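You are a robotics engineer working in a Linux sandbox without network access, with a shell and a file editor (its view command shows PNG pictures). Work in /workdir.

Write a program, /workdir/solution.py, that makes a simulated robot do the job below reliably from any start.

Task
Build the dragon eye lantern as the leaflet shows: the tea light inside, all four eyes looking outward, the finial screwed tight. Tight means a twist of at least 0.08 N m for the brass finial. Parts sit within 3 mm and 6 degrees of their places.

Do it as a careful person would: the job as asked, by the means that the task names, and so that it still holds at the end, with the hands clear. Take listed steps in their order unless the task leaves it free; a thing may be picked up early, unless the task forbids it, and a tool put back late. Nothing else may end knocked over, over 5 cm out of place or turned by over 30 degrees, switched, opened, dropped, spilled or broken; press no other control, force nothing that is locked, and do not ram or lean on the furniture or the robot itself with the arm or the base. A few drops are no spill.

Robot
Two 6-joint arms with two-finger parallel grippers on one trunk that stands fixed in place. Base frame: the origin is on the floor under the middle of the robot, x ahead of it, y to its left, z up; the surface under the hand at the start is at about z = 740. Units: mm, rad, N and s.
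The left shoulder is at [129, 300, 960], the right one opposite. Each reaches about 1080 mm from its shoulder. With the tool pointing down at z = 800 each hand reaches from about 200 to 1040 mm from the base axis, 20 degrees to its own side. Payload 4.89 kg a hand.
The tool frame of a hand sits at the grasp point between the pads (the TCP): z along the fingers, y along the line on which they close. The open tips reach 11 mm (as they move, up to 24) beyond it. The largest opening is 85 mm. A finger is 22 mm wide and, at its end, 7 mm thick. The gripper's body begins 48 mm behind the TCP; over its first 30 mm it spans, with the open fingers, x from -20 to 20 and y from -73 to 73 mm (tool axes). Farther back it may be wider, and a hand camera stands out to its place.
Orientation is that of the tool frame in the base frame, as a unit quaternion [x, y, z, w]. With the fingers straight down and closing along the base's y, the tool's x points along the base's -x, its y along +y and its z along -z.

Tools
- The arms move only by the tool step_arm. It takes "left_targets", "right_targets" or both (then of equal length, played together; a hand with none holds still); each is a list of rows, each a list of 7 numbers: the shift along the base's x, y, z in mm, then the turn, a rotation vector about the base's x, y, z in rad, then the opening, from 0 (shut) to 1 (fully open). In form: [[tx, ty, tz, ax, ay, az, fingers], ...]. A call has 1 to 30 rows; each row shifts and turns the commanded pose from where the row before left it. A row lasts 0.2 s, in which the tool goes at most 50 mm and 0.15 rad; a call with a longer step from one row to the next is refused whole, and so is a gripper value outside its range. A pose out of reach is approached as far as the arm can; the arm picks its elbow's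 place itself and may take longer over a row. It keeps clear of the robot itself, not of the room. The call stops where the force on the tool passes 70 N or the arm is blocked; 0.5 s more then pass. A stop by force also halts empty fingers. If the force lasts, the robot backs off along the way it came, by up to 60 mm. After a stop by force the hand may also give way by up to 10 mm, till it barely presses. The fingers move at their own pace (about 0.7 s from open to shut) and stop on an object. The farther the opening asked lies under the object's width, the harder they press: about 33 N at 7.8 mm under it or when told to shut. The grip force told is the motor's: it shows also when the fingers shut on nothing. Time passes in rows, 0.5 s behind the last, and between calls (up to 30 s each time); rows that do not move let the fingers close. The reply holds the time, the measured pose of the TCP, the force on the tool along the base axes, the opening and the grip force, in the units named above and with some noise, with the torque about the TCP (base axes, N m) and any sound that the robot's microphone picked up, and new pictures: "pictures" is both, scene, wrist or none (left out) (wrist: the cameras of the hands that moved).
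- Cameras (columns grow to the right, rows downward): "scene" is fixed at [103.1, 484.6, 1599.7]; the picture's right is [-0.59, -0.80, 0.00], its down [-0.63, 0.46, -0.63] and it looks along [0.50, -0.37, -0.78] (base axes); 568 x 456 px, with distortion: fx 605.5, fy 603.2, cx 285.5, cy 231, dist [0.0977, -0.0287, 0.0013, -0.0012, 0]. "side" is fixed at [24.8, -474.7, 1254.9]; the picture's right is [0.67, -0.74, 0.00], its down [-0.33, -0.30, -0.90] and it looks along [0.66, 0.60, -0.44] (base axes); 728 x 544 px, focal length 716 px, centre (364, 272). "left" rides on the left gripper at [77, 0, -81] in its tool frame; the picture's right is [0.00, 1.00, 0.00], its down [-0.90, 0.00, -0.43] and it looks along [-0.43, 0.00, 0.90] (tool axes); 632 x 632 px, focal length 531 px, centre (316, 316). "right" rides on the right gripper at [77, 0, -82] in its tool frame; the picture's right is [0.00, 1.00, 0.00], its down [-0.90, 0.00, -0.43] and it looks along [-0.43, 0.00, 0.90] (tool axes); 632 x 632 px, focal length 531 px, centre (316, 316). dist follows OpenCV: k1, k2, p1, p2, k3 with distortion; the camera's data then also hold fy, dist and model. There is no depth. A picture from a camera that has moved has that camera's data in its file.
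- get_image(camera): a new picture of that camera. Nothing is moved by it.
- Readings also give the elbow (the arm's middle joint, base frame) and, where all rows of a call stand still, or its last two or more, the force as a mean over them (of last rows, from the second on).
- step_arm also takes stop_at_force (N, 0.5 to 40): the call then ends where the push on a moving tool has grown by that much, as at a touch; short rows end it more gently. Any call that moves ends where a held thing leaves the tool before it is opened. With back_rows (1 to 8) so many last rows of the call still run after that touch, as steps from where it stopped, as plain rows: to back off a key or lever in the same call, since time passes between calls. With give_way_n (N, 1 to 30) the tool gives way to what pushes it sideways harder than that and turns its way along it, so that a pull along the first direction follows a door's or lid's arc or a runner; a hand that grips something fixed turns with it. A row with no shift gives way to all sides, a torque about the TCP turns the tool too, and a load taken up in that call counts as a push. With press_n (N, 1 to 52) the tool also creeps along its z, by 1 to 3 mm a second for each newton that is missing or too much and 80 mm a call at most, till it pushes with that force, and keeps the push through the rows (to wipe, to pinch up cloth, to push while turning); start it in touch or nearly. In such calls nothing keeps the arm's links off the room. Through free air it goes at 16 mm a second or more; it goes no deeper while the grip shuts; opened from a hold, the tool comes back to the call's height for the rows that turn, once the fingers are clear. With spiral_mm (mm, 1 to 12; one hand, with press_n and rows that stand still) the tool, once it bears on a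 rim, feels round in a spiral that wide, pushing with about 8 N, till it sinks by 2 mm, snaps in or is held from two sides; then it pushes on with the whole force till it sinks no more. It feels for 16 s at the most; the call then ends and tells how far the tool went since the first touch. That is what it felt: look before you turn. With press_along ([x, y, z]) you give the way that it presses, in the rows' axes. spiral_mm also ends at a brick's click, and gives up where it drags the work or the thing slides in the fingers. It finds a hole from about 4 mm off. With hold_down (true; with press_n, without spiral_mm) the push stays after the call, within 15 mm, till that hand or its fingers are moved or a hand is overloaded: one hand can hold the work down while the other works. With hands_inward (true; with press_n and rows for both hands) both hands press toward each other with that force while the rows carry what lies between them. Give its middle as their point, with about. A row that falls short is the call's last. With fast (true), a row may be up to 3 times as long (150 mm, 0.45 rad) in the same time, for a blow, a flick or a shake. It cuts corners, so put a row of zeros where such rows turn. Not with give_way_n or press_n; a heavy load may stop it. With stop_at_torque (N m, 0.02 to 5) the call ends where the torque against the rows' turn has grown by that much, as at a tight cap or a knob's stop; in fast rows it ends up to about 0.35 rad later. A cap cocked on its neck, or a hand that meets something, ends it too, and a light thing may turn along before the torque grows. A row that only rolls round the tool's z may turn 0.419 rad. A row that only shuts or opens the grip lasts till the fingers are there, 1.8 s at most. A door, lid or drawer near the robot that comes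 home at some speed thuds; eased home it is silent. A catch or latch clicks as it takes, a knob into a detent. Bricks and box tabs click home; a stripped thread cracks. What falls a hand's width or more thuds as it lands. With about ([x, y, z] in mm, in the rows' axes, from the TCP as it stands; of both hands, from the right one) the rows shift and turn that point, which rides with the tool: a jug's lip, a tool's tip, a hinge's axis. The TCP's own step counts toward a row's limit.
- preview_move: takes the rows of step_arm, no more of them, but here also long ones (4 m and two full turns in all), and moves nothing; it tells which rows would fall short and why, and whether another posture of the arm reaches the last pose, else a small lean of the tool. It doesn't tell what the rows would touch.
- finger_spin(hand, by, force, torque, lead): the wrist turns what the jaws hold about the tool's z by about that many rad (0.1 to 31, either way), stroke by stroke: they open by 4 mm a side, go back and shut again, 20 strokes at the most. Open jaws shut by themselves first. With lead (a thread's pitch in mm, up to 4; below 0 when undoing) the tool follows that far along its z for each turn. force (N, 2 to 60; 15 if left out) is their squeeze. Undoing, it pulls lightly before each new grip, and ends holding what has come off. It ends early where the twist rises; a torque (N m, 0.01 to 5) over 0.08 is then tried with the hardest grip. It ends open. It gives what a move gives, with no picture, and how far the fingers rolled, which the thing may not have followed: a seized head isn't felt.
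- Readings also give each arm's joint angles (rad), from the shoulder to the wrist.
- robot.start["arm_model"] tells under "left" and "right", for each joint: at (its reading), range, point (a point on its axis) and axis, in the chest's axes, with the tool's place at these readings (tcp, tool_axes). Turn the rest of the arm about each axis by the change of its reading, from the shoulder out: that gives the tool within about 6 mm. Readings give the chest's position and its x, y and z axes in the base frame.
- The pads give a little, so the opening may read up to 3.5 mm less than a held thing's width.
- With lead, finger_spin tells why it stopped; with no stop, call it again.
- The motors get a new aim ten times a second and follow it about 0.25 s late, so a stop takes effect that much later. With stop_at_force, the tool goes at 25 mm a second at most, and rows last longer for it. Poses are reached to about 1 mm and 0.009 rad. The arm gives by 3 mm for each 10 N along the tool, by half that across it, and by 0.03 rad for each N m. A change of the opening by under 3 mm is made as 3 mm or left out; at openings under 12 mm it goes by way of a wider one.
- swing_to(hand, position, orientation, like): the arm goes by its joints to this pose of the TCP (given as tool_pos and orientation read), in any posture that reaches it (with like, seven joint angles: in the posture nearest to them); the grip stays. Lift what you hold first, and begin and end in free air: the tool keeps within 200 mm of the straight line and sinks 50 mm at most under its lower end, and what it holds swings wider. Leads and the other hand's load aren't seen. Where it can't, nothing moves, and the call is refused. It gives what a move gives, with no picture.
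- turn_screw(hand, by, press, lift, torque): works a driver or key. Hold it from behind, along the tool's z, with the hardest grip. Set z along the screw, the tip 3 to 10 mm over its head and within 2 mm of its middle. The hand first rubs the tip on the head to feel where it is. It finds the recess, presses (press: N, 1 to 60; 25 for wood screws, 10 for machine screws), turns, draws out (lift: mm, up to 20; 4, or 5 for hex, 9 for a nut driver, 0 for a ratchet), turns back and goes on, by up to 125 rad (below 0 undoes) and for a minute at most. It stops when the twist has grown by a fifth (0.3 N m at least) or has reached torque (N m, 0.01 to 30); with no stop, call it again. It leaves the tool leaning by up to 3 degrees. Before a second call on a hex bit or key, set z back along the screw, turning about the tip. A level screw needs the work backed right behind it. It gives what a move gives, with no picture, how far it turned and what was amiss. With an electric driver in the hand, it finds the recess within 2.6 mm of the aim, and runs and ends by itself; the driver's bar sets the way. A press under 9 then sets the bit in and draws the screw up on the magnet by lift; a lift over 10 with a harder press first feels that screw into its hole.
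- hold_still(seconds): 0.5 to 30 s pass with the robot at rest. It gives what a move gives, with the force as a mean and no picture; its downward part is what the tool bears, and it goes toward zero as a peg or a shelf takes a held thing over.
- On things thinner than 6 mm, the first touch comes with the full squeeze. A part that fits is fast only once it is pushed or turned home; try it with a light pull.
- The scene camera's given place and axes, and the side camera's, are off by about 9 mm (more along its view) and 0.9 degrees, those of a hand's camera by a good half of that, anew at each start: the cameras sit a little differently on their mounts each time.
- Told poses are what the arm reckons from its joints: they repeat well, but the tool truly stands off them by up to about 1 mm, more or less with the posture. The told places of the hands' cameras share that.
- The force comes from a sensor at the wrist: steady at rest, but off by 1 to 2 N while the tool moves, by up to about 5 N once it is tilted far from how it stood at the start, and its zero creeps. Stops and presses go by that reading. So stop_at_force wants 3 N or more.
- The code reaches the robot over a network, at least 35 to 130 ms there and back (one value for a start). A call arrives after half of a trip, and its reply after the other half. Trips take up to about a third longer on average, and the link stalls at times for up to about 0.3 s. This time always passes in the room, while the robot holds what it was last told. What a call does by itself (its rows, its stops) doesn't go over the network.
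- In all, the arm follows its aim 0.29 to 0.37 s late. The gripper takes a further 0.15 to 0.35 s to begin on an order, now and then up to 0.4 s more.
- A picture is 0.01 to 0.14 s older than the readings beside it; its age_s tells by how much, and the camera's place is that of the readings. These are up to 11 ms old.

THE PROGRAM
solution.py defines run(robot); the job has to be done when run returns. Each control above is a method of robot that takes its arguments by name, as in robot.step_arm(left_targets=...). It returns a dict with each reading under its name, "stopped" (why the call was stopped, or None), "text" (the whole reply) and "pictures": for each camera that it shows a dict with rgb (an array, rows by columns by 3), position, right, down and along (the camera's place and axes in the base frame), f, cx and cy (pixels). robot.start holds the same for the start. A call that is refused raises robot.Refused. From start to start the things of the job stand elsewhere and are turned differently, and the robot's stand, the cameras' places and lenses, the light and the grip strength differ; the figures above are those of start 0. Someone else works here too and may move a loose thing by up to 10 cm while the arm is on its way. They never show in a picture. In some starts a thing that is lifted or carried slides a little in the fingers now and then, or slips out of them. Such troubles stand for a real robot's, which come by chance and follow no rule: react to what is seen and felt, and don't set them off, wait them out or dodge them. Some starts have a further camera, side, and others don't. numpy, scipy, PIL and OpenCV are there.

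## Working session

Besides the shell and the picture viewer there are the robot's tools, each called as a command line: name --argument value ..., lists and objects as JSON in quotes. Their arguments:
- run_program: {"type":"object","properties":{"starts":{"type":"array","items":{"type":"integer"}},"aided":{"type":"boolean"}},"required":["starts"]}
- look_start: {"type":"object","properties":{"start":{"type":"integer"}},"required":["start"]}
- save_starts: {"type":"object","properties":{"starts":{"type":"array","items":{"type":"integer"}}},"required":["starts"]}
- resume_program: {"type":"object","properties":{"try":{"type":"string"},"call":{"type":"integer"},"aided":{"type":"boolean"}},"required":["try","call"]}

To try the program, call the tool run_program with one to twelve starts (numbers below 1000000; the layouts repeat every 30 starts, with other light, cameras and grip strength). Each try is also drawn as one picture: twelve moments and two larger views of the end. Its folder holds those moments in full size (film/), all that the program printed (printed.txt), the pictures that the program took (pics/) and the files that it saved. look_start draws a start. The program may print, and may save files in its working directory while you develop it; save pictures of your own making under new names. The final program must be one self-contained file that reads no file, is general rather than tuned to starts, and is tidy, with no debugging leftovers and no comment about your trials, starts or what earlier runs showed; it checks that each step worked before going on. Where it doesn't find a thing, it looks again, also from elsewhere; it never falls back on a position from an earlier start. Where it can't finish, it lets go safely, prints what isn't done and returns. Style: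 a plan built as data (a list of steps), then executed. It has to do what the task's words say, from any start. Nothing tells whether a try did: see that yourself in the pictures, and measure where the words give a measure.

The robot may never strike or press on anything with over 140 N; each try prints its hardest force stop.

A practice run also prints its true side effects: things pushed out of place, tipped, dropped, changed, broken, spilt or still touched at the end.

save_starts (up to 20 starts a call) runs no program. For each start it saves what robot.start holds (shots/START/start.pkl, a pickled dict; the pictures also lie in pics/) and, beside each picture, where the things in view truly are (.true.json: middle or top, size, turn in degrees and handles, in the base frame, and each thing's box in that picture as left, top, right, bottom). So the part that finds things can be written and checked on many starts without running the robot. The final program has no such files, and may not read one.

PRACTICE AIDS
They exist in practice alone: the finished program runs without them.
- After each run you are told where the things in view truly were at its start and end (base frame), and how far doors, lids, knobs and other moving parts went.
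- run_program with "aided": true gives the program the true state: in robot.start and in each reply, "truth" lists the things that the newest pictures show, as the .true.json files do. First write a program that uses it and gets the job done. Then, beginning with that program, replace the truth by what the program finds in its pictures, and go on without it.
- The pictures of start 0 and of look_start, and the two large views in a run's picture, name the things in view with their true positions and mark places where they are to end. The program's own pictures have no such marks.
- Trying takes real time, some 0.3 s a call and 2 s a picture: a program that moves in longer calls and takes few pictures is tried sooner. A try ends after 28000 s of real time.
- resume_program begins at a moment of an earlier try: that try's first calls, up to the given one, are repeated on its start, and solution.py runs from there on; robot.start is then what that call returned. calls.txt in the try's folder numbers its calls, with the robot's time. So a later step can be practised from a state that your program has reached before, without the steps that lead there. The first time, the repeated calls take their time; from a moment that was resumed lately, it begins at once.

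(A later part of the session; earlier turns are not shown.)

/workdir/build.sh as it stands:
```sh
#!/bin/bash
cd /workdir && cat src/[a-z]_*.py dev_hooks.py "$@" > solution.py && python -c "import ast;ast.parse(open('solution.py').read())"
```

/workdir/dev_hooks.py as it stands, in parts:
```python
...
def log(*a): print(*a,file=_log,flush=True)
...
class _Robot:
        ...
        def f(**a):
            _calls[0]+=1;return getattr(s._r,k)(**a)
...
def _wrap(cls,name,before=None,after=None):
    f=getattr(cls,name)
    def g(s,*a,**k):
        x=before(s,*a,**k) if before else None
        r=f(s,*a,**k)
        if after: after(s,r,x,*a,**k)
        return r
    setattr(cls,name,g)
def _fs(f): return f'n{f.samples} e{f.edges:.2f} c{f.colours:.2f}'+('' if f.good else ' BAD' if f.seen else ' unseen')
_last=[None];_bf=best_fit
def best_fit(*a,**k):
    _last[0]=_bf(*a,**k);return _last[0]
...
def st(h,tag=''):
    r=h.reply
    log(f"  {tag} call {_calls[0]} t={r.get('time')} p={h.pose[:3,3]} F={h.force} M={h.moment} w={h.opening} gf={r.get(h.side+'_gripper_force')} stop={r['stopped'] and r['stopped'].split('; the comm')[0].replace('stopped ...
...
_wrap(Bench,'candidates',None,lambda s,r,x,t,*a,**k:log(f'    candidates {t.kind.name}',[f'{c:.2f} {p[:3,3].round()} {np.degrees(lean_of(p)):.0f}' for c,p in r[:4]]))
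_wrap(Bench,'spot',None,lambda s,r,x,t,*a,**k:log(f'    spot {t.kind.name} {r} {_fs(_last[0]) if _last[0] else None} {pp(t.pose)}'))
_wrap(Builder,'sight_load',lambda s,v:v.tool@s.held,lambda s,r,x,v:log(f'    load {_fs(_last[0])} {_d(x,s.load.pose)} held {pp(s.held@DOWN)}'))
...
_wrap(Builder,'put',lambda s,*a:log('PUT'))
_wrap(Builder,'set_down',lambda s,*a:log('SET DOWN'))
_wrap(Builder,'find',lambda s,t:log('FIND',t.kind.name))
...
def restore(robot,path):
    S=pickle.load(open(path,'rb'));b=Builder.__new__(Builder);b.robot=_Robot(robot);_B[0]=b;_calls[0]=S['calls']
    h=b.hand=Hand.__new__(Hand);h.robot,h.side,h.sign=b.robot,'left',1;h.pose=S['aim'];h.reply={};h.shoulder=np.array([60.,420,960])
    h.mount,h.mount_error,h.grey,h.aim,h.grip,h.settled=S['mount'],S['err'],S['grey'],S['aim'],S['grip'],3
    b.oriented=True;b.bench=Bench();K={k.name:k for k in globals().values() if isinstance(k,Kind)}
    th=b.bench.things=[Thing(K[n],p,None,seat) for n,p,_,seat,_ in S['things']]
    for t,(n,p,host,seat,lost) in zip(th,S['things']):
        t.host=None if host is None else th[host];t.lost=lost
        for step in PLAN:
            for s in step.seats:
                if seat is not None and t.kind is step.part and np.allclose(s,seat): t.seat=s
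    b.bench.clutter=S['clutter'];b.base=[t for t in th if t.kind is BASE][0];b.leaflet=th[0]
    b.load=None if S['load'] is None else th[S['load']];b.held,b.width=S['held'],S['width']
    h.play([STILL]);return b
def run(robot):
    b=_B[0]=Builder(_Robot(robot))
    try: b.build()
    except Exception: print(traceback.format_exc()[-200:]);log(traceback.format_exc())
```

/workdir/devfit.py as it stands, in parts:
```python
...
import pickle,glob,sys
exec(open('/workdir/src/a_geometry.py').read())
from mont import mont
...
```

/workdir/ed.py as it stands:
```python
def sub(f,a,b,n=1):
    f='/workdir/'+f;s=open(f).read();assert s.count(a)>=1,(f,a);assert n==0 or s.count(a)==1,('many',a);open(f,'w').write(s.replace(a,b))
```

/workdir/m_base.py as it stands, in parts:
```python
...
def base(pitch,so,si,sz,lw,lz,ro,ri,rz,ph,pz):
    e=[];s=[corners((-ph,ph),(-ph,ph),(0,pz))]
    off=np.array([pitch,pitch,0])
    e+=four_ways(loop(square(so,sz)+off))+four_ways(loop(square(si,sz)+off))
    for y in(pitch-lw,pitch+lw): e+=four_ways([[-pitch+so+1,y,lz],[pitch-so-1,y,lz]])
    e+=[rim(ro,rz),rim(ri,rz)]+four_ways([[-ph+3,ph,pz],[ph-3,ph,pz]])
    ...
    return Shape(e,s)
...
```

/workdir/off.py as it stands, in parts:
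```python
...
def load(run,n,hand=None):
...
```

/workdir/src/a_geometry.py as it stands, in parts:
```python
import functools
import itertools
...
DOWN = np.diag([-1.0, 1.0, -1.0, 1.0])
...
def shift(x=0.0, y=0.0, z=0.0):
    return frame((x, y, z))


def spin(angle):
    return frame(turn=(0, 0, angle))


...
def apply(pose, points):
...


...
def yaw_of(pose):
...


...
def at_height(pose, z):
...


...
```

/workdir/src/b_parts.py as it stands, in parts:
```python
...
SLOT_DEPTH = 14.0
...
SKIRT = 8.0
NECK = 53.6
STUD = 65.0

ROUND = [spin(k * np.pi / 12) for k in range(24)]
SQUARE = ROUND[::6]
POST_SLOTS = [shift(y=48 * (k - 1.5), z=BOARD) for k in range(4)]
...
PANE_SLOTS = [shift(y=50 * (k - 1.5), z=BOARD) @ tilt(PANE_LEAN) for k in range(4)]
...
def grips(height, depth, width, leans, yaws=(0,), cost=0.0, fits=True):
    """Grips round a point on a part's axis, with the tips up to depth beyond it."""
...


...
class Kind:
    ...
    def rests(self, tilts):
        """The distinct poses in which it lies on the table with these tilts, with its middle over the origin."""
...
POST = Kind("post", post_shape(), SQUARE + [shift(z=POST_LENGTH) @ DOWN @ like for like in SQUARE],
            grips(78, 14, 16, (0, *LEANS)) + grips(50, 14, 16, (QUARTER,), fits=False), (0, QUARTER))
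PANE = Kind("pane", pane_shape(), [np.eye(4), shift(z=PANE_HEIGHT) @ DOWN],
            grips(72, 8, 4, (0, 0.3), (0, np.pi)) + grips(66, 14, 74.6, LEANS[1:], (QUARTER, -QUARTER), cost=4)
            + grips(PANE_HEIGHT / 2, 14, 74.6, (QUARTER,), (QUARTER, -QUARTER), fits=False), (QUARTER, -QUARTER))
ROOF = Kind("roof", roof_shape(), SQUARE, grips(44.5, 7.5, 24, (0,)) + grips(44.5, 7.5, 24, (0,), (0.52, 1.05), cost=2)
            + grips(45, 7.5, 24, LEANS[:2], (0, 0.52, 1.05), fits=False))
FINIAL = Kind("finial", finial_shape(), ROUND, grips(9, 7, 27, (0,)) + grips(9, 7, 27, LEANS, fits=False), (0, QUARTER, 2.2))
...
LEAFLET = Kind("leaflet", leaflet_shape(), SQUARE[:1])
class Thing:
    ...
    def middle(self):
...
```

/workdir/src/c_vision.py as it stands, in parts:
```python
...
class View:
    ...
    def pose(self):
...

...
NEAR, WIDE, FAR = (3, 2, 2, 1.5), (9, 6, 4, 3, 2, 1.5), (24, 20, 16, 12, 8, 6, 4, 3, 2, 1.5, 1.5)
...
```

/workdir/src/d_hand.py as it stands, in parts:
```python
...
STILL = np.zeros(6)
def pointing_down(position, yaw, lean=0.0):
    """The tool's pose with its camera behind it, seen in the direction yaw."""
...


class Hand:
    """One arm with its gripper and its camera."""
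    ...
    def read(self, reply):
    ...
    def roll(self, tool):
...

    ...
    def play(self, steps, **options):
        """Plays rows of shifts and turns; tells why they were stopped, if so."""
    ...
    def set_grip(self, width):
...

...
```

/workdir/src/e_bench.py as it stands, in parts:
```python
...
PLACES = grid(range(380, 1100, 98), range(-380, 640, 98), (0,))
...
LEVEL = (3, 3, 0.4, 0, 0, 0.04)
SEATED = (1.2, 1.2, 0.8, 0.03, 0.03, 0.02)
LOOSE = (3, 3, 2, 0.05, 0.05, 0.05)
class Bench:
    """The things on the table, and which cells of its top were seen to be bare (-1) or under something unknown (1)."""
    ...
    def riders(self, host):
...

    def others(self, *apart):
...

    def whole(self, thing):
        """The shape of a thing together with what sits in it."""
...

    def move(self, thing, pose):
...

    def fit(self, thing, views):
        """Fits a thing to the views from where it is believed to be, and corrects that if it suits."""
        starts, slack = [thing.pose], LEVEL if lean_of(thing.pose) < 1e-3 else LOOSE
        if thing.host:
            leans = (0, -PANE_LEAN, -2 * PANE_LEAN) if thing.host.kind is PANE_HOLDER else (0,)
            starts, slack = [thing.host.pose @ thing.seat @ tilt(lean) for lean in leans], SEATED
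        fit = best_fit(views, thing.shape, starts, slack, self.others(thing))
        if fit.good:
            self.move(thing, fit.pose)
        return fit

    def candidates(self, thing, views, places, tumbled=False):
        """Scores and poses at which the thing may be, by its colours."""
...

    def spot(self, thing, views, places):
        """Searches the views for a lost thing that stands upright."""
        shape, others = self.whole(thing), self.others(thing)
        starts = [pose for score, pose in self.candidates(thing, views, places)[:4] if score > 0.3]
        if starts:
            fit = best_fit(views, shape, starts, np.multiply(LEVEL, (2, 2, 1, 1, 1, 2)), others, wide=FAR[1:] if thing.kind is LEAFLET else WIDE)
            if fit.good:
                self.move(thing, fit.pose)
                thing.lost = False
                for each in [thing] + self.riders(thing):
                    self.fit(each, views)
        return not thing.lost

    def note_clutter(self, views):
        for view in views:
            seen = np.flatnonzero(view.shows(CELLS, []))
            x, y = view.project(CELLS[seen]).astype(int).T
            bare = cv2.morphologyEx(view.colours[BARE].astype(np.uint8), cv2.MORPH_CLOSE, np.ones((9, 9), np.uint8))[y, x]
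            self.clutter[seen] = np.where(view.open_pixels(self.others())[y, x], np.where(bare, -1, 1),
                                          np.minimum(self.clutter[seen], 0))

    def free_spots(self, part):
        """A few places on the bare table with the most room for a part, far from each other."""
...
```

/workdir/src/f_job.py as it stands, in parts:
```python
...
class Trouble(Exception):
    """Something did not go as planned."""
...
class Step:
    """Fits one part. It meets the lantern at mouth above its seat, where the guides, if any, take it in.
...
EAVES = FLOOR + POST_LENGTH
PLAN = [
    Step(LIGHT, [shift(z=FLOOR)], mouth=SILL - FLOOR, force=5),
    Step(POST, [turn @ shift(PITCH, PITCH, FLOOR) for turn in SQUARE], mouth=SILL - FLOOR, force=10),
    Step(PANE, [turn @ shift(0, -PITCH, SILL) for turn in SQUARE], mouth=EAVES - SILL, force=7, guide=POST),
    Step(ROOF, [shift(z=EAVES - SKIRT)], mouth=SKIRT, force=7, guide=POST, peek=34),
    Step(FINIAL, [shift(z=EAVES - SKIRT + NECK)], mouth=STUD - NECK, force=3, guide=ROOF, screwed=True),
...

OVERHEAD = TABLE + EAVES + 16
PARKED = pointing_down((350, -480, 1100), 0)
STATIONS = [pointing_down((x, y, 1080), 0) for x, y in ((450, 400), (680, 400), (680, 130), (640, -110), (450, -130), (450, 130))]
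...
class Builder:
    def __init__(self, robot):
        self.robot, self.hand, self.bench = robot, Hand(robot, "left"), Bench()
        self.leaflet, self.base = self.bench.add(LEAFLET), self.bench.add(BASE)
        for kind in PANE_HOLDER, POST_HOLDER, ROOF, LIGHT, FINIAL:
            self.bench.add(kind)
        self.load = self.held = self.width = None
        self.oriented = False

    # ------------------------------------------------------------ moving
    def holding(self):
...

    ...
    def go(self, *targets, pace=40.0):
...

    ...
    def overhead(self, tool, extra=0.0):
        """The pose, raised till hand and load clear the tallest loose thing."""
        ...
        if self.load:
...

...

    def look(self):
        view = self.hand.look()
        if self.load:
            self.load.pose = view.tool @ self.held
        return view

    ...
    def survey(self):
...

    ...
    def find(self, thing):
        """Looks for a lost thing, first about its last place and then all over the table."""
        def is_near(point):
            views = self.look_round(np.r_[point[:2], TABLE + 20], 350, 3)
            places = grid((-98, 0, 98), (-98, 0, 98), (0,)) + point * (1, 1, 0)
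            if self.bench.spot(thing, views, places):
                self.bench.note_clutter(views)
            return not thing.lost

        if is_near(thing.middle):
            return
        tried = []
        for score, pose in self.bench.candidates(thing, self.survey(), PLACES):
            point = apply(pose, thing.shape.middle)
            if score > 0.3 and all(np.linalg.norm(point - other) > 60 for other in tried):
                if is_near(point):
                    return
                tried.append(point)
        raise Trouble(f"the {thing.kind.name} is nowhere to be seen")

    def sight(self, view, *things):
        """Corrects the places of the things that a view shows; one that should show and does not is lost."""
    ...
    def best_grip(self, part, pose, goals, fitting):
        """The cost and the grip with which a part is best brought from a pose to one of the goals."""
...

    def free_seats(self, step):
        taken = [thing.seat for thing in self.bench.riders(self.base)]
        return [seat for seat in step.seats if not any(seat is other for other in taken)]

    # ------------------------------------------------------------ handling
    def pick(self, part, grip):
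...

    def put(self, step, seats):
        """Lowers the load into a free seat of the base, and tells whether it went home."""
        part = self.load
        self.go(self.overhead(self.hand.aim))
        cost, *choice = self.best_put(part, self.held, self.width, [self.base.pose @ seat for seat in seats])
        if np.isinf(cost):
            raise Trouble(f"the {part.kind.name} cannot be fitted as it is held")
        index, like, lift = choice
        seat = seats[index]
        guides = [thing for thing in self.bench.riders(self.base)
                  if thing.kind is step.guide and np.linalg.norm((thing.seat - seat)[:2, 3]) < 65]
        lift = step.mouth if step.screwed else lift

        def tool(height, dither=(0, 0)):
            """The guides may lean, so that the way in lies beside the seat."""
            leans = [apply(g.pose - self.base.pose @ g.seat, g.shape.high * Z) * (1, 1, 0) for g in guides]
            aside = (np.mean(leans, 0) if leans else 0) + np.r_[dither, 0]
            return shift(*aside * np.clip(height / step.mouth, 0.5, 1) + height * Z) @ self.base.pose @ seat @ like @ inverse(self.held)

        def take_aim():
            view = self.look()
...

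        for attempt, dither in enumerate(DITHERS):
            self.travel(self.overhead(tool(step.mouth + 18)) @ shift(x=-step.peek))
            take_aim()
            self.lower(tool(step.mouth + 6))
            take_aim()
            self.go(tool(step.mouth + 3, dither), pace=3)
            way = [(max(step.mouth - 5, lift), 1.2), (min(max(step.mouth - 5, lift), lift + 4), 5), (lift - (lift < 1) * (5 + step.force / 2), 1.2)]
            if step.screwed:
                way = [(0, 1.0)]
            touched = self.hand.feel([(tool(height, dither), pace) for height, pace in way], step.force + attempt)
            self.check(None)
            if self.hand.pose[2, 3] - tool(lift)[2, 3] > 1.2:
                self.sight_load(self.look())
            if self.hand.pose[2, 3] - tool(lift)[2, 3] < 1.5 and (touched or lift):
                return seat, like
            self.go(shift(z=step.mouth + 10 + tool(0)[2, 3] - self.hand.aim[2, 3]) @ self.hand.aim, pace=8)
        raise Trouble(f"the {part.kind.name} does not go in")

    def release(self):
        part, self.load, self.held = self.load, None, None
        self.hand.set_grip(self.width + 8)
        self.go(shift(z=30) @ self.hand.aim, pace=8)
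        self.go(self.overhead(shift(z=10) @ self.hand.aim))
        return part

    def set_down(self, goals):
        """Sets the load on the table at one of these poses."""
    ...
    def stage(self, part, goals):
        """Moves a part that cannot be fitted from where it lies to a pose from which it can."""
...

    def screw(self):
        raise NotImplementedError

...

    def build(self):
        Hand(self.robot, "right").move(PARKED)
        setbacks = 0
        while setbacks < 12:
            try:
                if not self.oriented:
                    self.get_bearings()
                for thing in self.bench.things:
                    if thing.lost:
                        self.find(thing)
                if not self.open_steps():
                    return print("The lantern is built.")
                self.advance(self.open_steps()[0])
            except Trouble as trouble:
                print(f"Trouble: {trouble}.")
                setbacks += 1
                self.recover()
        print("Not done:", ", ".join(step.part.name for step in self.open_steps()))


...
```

```bash
cd /workdir && cat runs/019_start2/log.txt | cut -c1-300; cat runs/019_start2/printed.txt
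```

```text
   truth  [('n base', [643.0, 141.0, 754.0], 105.0, 0, 740.0), ('n roof', [643.0, 141.0, 877.0], 15.0, 0, 844.0), ('finial', [643.0, 141.0, 920.0], 54.0, 0, 904.0)]
  spin call 248 t=557.0 p=[644.1 139.1 928.9] F=[0.4 0.4 0.2] M=[-0.03  0.05  0.  ] w=39.1 gf=0.0 stop=None ['fingers rolled: 18.326', 'strokes: 7']
[0.239, 0.443, 0.0, 1.585, 2.028, 1.569, -2.649] None
   truth  [('n base', [643.0, 141.0, 754.0], 105.0, 0, 740.0), ('n roof', [644.0, 140.0, 877.0], 15.0, 0, 844.0), ('finial', [644.0, 140.0, 917.0], 89.0, 0, 901.0)]
  spin call 248 t=623.4 p=[644.  138.3 927. ] F=[1.3 0.  0.6] M=[ 0.03  0.16 -0.01] w=39.1 gf=0.0 stop=None ['fingers rolled: 15.708', 'strokes: 6']
[0.243, 0.447, 0.0, 1.583, 2.026, 1.574, -2.639] None
   truth  [('n base', [643.0, 141.0, 754.0], 105.0, 0, 740.0), ('n roof', [644.0, 139.0, 877.0], 15.0, 0, 844.0), ('finial', [644.0, 139.0, 914.0], -89.0, 0, 899.0)]
  spin call 248 t=677.9 p=[643.7 138.4 926.2] F=[ 0.4  0.4 -0.6] M=[-0.03  0.05 -0.01] w=39.1 gf=0.0 stop=it turns too hard, or the strokes slip, at about 0.47 N m ['fingers rolled: 4.398', 'strokes: 6']
[0.239, 0.442, 0.0, 1.597, 2.049, 1.566, 2.34] it turns too hard, or the strokes slip, at about 0.47 N m
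   truth  [('n base', [644.0, 138.0, 754.0], 68.0, 0, 740.0), ('n roof', [644.0, 138.0, 877.0], -22.0, 0, 844.0), ('finial', [644.0, 138.0, 914.0], 18.0, 0, 898.0)]
free Mz -0.005 +- 0.005 F [ 0.8 -0.7  0.4] yaw 45.6 z 923.5
   truth  [('n base', [644.0, 138.0, 754.0], 68.0, 0, 740.0), ('n roof', [644.0, 138.0, 877.0], -22.0, 0, 844.0), ('finial', [644.0, 138.0, 914.0], 18.0, 0, 898.0)]
  grip 18 call 256 t=688.8 p=[642.8 140.9 923.8] F=[ 1.4 -0.8  0.7] M=[ 0.07  0.09 -0.01] w=26.7 gf=42.2 stop=None []
grip Mz -0.003 +- 0.007 F [ 1.7 -0.5  0.4] yaw 45.6 z 923.8
0 Mz 0.037 +- 0.007 F [ 1.5 -0.8  0.1] yaw 44.7 z 923.8
1 Mz 0.112 +- 0.019 F [ 2.2 -0.6 -0.2] yaw 43.8 z 924.0
2 Mz 0.190 +- 0.024 F [ 2.3 -0.9 -0.3] yaw 42.7 z 924.0
   truth  [('n base', [644.0, 138.0, 754.0], 68.0, 0, 740.0), ('n roof', [642.0, 140.0, 877.0], -25.0, 0, 844.0), ('finial', [642.0, 140.0, 914.0], 15.0, 0, 898.0)]
3 Mz 0.247 +- 0.020 F [ 1.8 -1.3  2.6] yaw 41.5 z 924.0
4 Mz 0.233 +- 0.015 F [ 1.9 -1.3  0.2] yaw 40.3 z 924.0
5 Mz 0.257 +- 0.015 F [ 1.8 -0.2 -0.7] yaw 39.3 z 923.9
   truth  [('n base', [643.0, 138.0, 754.0], 67.0, 0, 740.0), ('n roof', [641.0, 140.0, 877.0], -26.0, 0, 844.0), ('finial', [641.0, 141.0, 914.0], 13.0, 0, 898.0)]
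6 Mz 0.232 +- 0.016 F [ 1.9  0.1 -0.4] yaw 38.1 z 923.8
7 Mz 0.217 +- 0.007 F [ 1.4 -0.3 -0.4] yaw 37.2 z 923.8
8 Mz 0.178 +- 0.007 F [ 2.4 -0.7  0.2] yaw 35.9 z 923.9
   truth  [('n base', [643.0, 138.0, 754.0], 67.0, 0, 740.0), ('n roof', [641.0, 140.0, 877.0], -26.0, 0, 844.0), ('finial', [641.0, 141.0, 914.0], 13.0, 0, 898.0)]
9 Mz 0.147 +- 0.015 F [ 1.7 -0.7  0.2] yaw 34.7 z 923.9
10 Mz 0.142 +- 0.015 F [ 1.2 -0.2 -0.5] yaw 33.4 z 923.6
11 Mz 0.092 +- 0.007 F [ 1.3 -0.2 -0.3] yaw 32.4 z 923.6
   truth  [('n base', [643.0, 138.0, 754.0], 67.0, 0, 740.0), ('n roof', [641.0, 140.0, 877.0], -26.0, 0, 844.0), ('finial', [641.0, 140.0, 914.0], 13.0, 0, 898.0)]
12 Mz 0.128 +- 0.007 F [ 2.2 -0.9  0. ] yaw 31.4 z 923.7
13 Mz 0.160 +- 0.013 F [ 2.   0.  -0.1] yaw 30.2 z 923.9
  grip 40 call 361 t=790.7 p=[642.5 141.  923.8] F=[ 0.7  0.6 -0.3] M=[-0.05  0.06 -0.02] w=40.0 gf=0.0 stop=None []
   truth  [('n base', [643.0, 138.0, 754.0], 67.0, 0, 740.0), ('n roof', [643.0, 139.0, 877.0], -25.0, 0, 844.0), ('finial', [643.0, 139.0, 914.0], 15.0, 0, 898.0)]
```

```bash
cd /workdir && python - <<'E'
from ed import sub
# ---- hand
sub('src/d_hand.py','''    def look(self):''','''    def twist(self):
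        """The torque about the vertical, as a mean of a few readings."""
        return np.mean([(self.play([STILL]), self.moment[2])[1] for _ in range(4)])

    def spin_on(self, angle, torque):
        """Turns a screw down, stroke by stroke; tells why that ended early, if so."""
        reply = self.read(self.robot.finger_spin(hand=self.side, by=angle, force=15, torque=torque, lead=THREAD))
        self.aim, self.settled, self.grip = self.pose.copy(), 0, self.opening
        return reply["stopped"]

    def look(self):''')
sub('src/b_parts.py','''STUD = 65.0
''','''STUD = 65.0
THREAD = 1.0
''')
# ---- bench
sub('src/e_bench.py','''        fit = best_fit(views, thing.shape, starts, slack, self.others(thing))
        if fit.good:''','''        fit = best_fit(views, thing.shape, starts, slack, self.others(thing))
        if self.riders(thing) and not fit.good:
            fit = best_fit(views, self.whole(thing), starts, slack, self.others(thing, *self.riders(thing)))
        if fit.good:''')
s=open('/workdir/src/e_bench.py').read()
i=s.index('    def spot(');j=s.index('    def note_clutter')
s=s[:i]+'''    def vacant(self, host, seats):
        taken = [thing.seat for thing in self.riders(host)]
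        return [seat for seat in seats if not any(seat is other for other in taken)]

    def spot_seated(self, part, views, berths):
        """Searches the views for a lost part in one of the berths, each a host and a seat."""
        fits = [(best_fit(views, part.shape, [host.pose @ seat], SEATED, self.others(part)), host, seat) for host, seat in berths]
        for fit, host, seat in sorted(fits, key=lambda found: -found[0].merit)[:1]:
            if fit.good and fit.edges > 0.6:
                part.pose, part.host, part.seat, part.lost = fit.pose, host, seat, False
        return not part.lost

    def spot(self, thing, views, places, tumbled=False):
        """Searches the views for a lost thing on the table."""
        starts = [pose for score, pose in self.candidates(thing, views, places, tumbled)[:4] if score > 0.3]
        if starts:
            slack = np.multiply(LOOSE if tumbled else LEVEL, 2)
            fit = best_fit(views, self.whole(thing), starts, slack, self.others(thing), wide=FAR[1:] if thing.kind is LEAFLET else WIDE)
            if fit.good:
                self.move(thing, fit.pose)
                thing.lost = False
                for each in [thing] + self.riders(thing):
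                    self.fit(each, views)
        return not thing.lost

'''+s[j:]
open('/workdir/src/e_bench.py','w').write(s)
# ---- job
sub('src/f_job.py','''
OVERHEAD =''','''RETURNS = [Step(POST, POST_SLOTS, mouth=SLOT_DEPTH, force=5), Step(PANE, PANE_SLOTS, mouth=SLOT_DEPTH, force=5)]
TIGHT = 0.16

OVERHEAD =''')
sub('src/f_job.py','''            if self.bench.spot(thing, views, places):
                self.bench.note_clutter(views)''','''            berths = [(host, seat) for host, step in self.berths(thing.kind) for seat in self.bench.vacant(host, step.seats)]
            if (self.bench.spot_seated(thing, views, berths) or self.bench.spot(thing, views, places)
                    or len(thing.kind.tilts) > 1 and self.bench.spot(thing, views, places, tumbled=True)):
                self.bench.note_clutter(views)''')
sub('src/f_job.py','''        if is_near(thing.middle):''','''        thing.host = thing.seat = None
        if is_near(thing.middle):''')
sub('src/f_job.py','''self.bench.candidates(thing, self.survey(), PLACES):''','''self.bench.candidates(thing, self.survey(), PLACES, len(thing.kind.tilts) > 1):''')
sub('src/f_job.py','''    def free_seats(self, step):
        taken = [thing.seat for thing in self.bench.riders(self.base)]
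        return [seat for seat in step.seats if not any(seat is other for other in taken)]
''','''    def berths(self, kind):
        """The things that have seats for a kind of part, each with the step that puts it there."""
        holders = [(thing, step) for thing in self.bench.things for step in RETURNS if thing.kind.carries is step.part is kind]
        return [(self.base, step) for step in PLAN if step.part is kind] + holders
''')
sub('src/f_job.py','''    def put(self, step, seats):
        """Lowers the load into a free seat of the base, and tells whether it went home."""
        part = self.load
''','''    def put(self, host, step):
        """Lowers the load into a vacant seat of the host, and tells which."""
        part, seats = self.load, self.bench.vacant(host, step.seats)
''')
s=open('/workdir/src/f_job.py').read()
i=s.index('    def put(');j=s.index('    def release')
body=s[i:j].replace('self.base','host').replace('return seat, like','return seat')
body=body.replace('''        lift = step.mouth if step.screwed else lift
''','''        lift = step.mouth - 3.5 if step.screwed else lift
''').replace('''            if step.screwed:
                way = [(0, 1.0)]
''','''            if step.screwed:
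                way = [(-3, 1.0)]
''')
s=s[:i]+body+s[j:]
i=s.index('    def screw(');j=s.index('    def build')
s=s[:i]+'''    def screw_down(self, finial):
        """Spins the finial down its stud till it bears, and then turns it on slowly to a measured twist."""
        hand, grip = self.hand, FINIAL.grips[0]
        roof = next(thing for thing in self.bench.things if thing.kind is ROOF)

        def take_hold(height):
            tool = pointing_down(apply(roof.pose, (0, 0, NECK + height + grip.tool[2, 3])), 0)
            hand.grip = grip.width + 12
            self.go(tool @ spin(-1 - hand.roll(tool)), pace=3)

        def height():
            """How far the finial stands above its seat."""
            view = self.look()
            self.sight(view, self.base, roof)
            starts = [roof.pose @ shift(z=NECK + z) for z in (0, 2.5, 5, 7.5)]
            fit = best_fit([view], finial.shape, starts, (0.4, 0.4, 1.5, 0.01, 0.01, 0), self.bench.others(finial))
            if not fit.good:
                finial.lost = True
                raise Trouble("the finial is not on its stud")
            finial.pose = fit.pose
            return (inverse(roof.pose) @ fit.pose)[2, 3] - NECK

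        for _ in range(8):
            self.go(self.over(finial))
            take_hold(height())
            if hand.spin_on(12, 0.07):
                self.go(self.over(finial))
                if height() < 1.5:
                    break
        else:
            raise Trouble("the finial does not screw down")
        take_hold(0)
        hand.set_grip(0)
        slack = twist = hand.twist()
        for _ in range(14):
            if twist - slack < TIGHT:
                hand.play([np.r_[0, 0, 0, -0.012 * Z]] * (1 if twist - slack > 0.04 else 12), stop_at_torque=0.08)
                twist = hand.twist()
        hand.set_grip(grip.width + 12)
        self.go(self.over(finial))
        if twist - slack < TIGHT - 0.04:
            raise Trouble("the finial does not get tight")
        self.twist = twist - slack

    def over(self, finial):
        """The pose a little above the finial from which the camera sees it well."""
        return at_height(self.hand.aim, self.base.pose[2, 3] + EAVES - SKIRT + NECK + 52)

    def seat_load(self, host, step):
        seat = self.put(host, step)
        part = self.release()
        part.pose, part.host, part.seat = host.pose @ seat, host, seat
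        if not step.screwed:
            self.sight(self.look(), host, part)

    def advance(self, step):
        """Makes one move towards the end of a step."""
        seats = self.bench.vacant(self.base, step.seats)
        if not seats:
            return self.screw_down(next(thing for thing in self.bench.things if thing.kind is step.part))
        if not self.load:
            goals = [self.base.pose @ seat for seat in seats]
            loose = [thing for thing in self.bench.things if thing.kind is step.part and thing.host is not self.base]
            part = min(loose, key=lambda thing: (thing.host is not None, thing.middle[0]))
            cost, grip = self.best_grip(part, part.pose, goals, True)
            if np.isinf(cost):
                return self.stage(part, goals)
            self.pick(part, grip)
        self.seat_load(self.base, step)

    def put_away(self):
        """Puts the load into its holder or on the table."""
        part = self.load
        for host, step in self.berths(part.kind)[1:]:
            with contextlib.suppress(Trouble):
                return self.seat_load(host, step)
        if self.load:
            self.set_down([shift(*spot) @ rest for spot in self.bench.free_spots(part) for rest in part.kind.rests((0,))])

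    def recover(self):
        """After trouble: a part that slipped is lost, and the hand goes up."""
        if self.load and not self.holding():
            self.load.pose, self.load.lost = self.hand.pose @ self.held, True
            self.load = self.held = None
            self.hand.set_grip(self.width + 8)
        self.hand.move(self.overhead(self.hand.aim), pace=10)
        if self.load and not any(thing.lost for thing in self.bench.things):
            self.put_away()

    def open_steps(self):
        return [step for step in PLAN if self.bench.vacant(self.base, step.seats) or step.screwed and not self.twist]

'''+s[j:]
s=s.replace('''        self.oriented = False
''','''        self.oriented, self.twist = False, None
''').replace('''print("The lantern is built.")''','''print(f"The lantern is built; the finial took a twist of {self.twist:.2f} N m.")''')
open('/workdir/src/f_job.py','w').write(s)
sub('src/a_geometry.py','import functools','import contextlib\nimport functools')
sub('dev_hooks.py',"b.oriented=True;","b.oriented=True;b.twist=None;")
sub('dev_hooks.py',"for step in PLAN:","for step in PLAN+RETURNS:")
sub('dev_hooks.py',"_wrap(Builder,'set_down'","""_wrap(Hand,'spin_on',None,lambda s,r,x,*a:st(s,'spin'))
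_wrap(Hand,'twist',None,lambda s,r,x:log(f'    twist {r:.3f} yaw {np.degrees(yaw_of(s.pose@DOWN)):.1f}'))
_wrap(Bench,'spot_seated',None,lambda s,r,x,t,*a:log(f'    seated {t.kind.name} {r} {t.host and t.host.kind.name}'))
_wrap(Builder,'over',None,lambda s,r,x,f:log(f'    finial {f.pose[:3,3]} {_fs(_last[0]) if _last[0] else None}'))
_wrap(Builder,'set_down'""")
sub('dev_hooks.py',"lambda s,r,x,t,*a,**k:log(f'    spot ","lambda s,r,x,t,*a,**k:log(f'    spot ")
E
cat > x_res.py <<'E'
def run(robot):
    b=restore(robot,'/workdir/runs/017_start2/s_0229.pkl')
    try: b.build()
    except Exception: print(traceback.format_exc()[-200:]);log(traceback.format_exc())
E
./build.sh x_res.py
```

```text
(no output)
```

resume_program --try "017_start2" --call 229 --aided true

```text
start 2: the program ran to its end; ended at 458 s after 1 calls; force stops 0; side effects: none; picture: runs/020_start2/film.png
truly, at the start (base frame, mm): lantern base middle [643.0, 141.0, 754.0], turned 105.0 degrees; electric tea light middle [463.0, 102.0, 761.0], turned -141.0 degrees; grooved post middle [471.0, 5.0, 802.0], turned -88.0 degrees; eye pane middle [465.0, 335.0, 793.0], turned -97.0 degrees; grooved post middle [519.0, 6.0, 802.0], turned -88.0 degrees; eye pane middle [514.0, 329.0, 793.0], turned -97.0 degrees; grooved post middle [567.0, 8.0, 802.0], turned -88.0 degrees; eye pane middle [564.0, 323.0, 793.0], turned -97.0 degrees; grooved post middle [615.0, 10.0, 802.0], turned -88.0 degrees; eye pane middle [613.0, 316.0, 793.0], turned -97.0 degrees; lantern roof middle [550.0, -172.0, 772.0], turned -84.0 degrees; brass finial middle [749.0, 293.0, 755.0], turned 67.0 degrees; pane holder middle [545.0, 325.0, 753.0], turned -97.0 degrees; post holder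 middle [543.0, 7.0, 753.0], turned -88.0 degrees; leaflet middle [936.0, 34.0, 873.0], turned -81.0 degrees; spacer pillar middle [580.0, -365.0, 776.0], turned -90.0 degrees
truly, at the end (base frame, mm): lantern base middle [643.0, 141.0, 754.0], turned 105.0 degrees; electric tea light middle [643.0, 141.0, 773.0], turned -130.0 degrees; grooved post middle [673.0, 192.0, 802.0], turned -76.0 degrees; eye pane middle [632.0, 185.0, 809.0], turned -165.0 degrees; grooved post middle [592.0, 171.0, 802.0], turned -76.0 degrees; eye pane middle [654.0, 96.0, 809.0], turned 15.0 degrees; grooved post middle [694.0, 111.0, 802.0], turned -75.0 degrees; eye pane middle [687.0, 152.0, 809.0], turned 104.0 degrees; grooved post middle [613.0, 89.0, 802.0], turned -75.0 degrees; eye pane middle [599.0, 128.0, 809.0], turned -75.0 degrees; lantern roof middle [643.0, 141.0, 877.0], turned 15.0 degrees; brass finial middle [749.0, 293.0, 755.0], turned 67.0 degrees; post holder middle [543.0, 7.0, 753.0], turned -88.0 degrees; pane holder middle [543.0, 325.0, 753.0], turned -98.0 degrees; leaflet middle [936.0, 34.0, 873.0], turned -81.0 degrees; thick washer middle [528.0, -494.0, 759.0], turned -90.0 degrees
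ion.py", line 676, in __init__
    self.mount = inverse(tool) @ camera_pose(robot.start["pictures"][side])
                                             ~~~~~~~~~~~~~~~~~~~~~~~^^^^^^
KeyError: 'right'
```

```bash
cd /workdir && cat runs/020_start2/log.txt | cut -c1-220 | awk '/feel 3N/{f=1} f' | grep -v "fit base"
```

```text
(no output)
```

```bash
cd /workdir && python - <<'E'
from ed import sub
sub('src/f_job.py','''        Hand(self.robot, "right").move(PARKED)
''','')
sub('src/f_job.py','''def run(robot):
''','''def run(robot):
    Hand(robot, "right").move(PARKED)
''')
sub('src/f_job.py','''self.robot, self.hand, self.bench = robot, Hand(robot, "left"), Bench()''','''self.hand, self.bench = Hand(robot, "left"), Bench()''')
sub('dev_hooks.py',"""    b=_B[0]=Builder(_Robot(robot))
""","""    robot=_Robot(robot);Hand(robot,'right').move(PARKED);b=_B[0]=Builder(robot)
""")
E
./build.sh x_res.py
```

```text
(no output)
```

resume_program --try "017_start2" --call 229 --aided true

```text
start 2: the program ran to its end; ended at 1861 s after 1054 calls; force stops 0; side effects: none; picture: runs/021_start2/film.png
truly, at the start (base frame, mm): lantern base middle [643.0, 141.0, 754.0], turned 105.0 degrees; electric tea light middle [463.0, 102.0, 761.0], turned -141.0 degrees; grooved post middle [471.0, 5.0, 802.0], turned -88.0 degrees; eye pane middle [465.0, 335.0, 793.0], turned -97.0 degrees; grooved post middle [519.0, 6.0, 802.0], turned -88.0 degrees; eye pane middle [514.0, 329.0, 793.0], turned -97.0 degrees; grooved post middle [567.0, 8.0, 802.0], turned -88.0 degrees; eye pane middle [564.0, 323.0, 793.0], turned -97.0 degrees; grooved post middle [615.0, 10.0, 802.0], turned -88.0 degrees; eye pane middle [613.0, 316.0, 793.0], turned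 -97.0 degrees; lantern roof middle [550.0, -172.0, 772.0], turned -84.0 degrees; brass finial middle [749.0, 293.0, 755.0], turned 67.0 degrees; pane holder middle [545.0, 325.0, 753.0], turned -97.0 degrees; post holder middle [543.0, 7.0, 753.0], turned -88.0 degrees; leaflet middle [936.0, 34.0, 873.0], turned -81.0 degrees; spacer pillar middle [580.0, -365.0, 776.0], turned -90.0 degrees
truly, at the end (base frame, mm): lantern base middle [643.0, 141.0, 754.0], turned 104.0 degrees; grooved post middle [593.0, 172.0, 802.0], turned -77.0 degrees; eye pane middle [653.0, 97.0, 810.0], turned 13.0 degrees; grooved post middle [693.0, 110.0, 802.0], turned -77.0 degrees; grooved post middle [612.0, 91.0, 802.0], turned -77.0 degrees; eye pane middle [599.0, 131.0, 810.0], turned -77.0 degrees; lantern roof middle [643.0, 141.0, 877.0], turned 11.0 degrees; brass finial middle [643.0, 141.0, 914.0], turned 50.0 degrees; post holder middle [543.0, 7.0, 753.0], turned -88.0 degrees; pane holder middle [543.0, 325.0, 753.0], turned -98.0 degrees; leaflet middle [936.0, 34.0, 873.0], turned -81.0 degrees; thick washer middle [528.0, -494.0, 759.0], turned -90.0 degrees; thick washer middle [528.0, -448.0, 759.0], turned -90.0 degrees; nylon bush middle [528.0, -402.0, 761.0], turned -90.0 degrees; centring pin middle [580.0, -485.0, 768.0], turned -90.0 degrees; spacer pillar middle [580.0, -425.0, 776.0], turned -90.0 degrees
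Trouble: the finial does not get tight.
Trouble: the finial does not get tight.
Trouble: the finial does not get tight.
Trouble: the finial does not get tight.
Trouble: the finial does not get tight.
Trouble: the finial does not get tight.
Trouble: the finial does not get tight.
Trouble: the finial does not get tight.
Trouble: the finial does not get tight.
Trouble: the finial does not get tight.
Trouble: the finial does not get tight.
Trouble: the finial does not get tight.
Not done: finial
```

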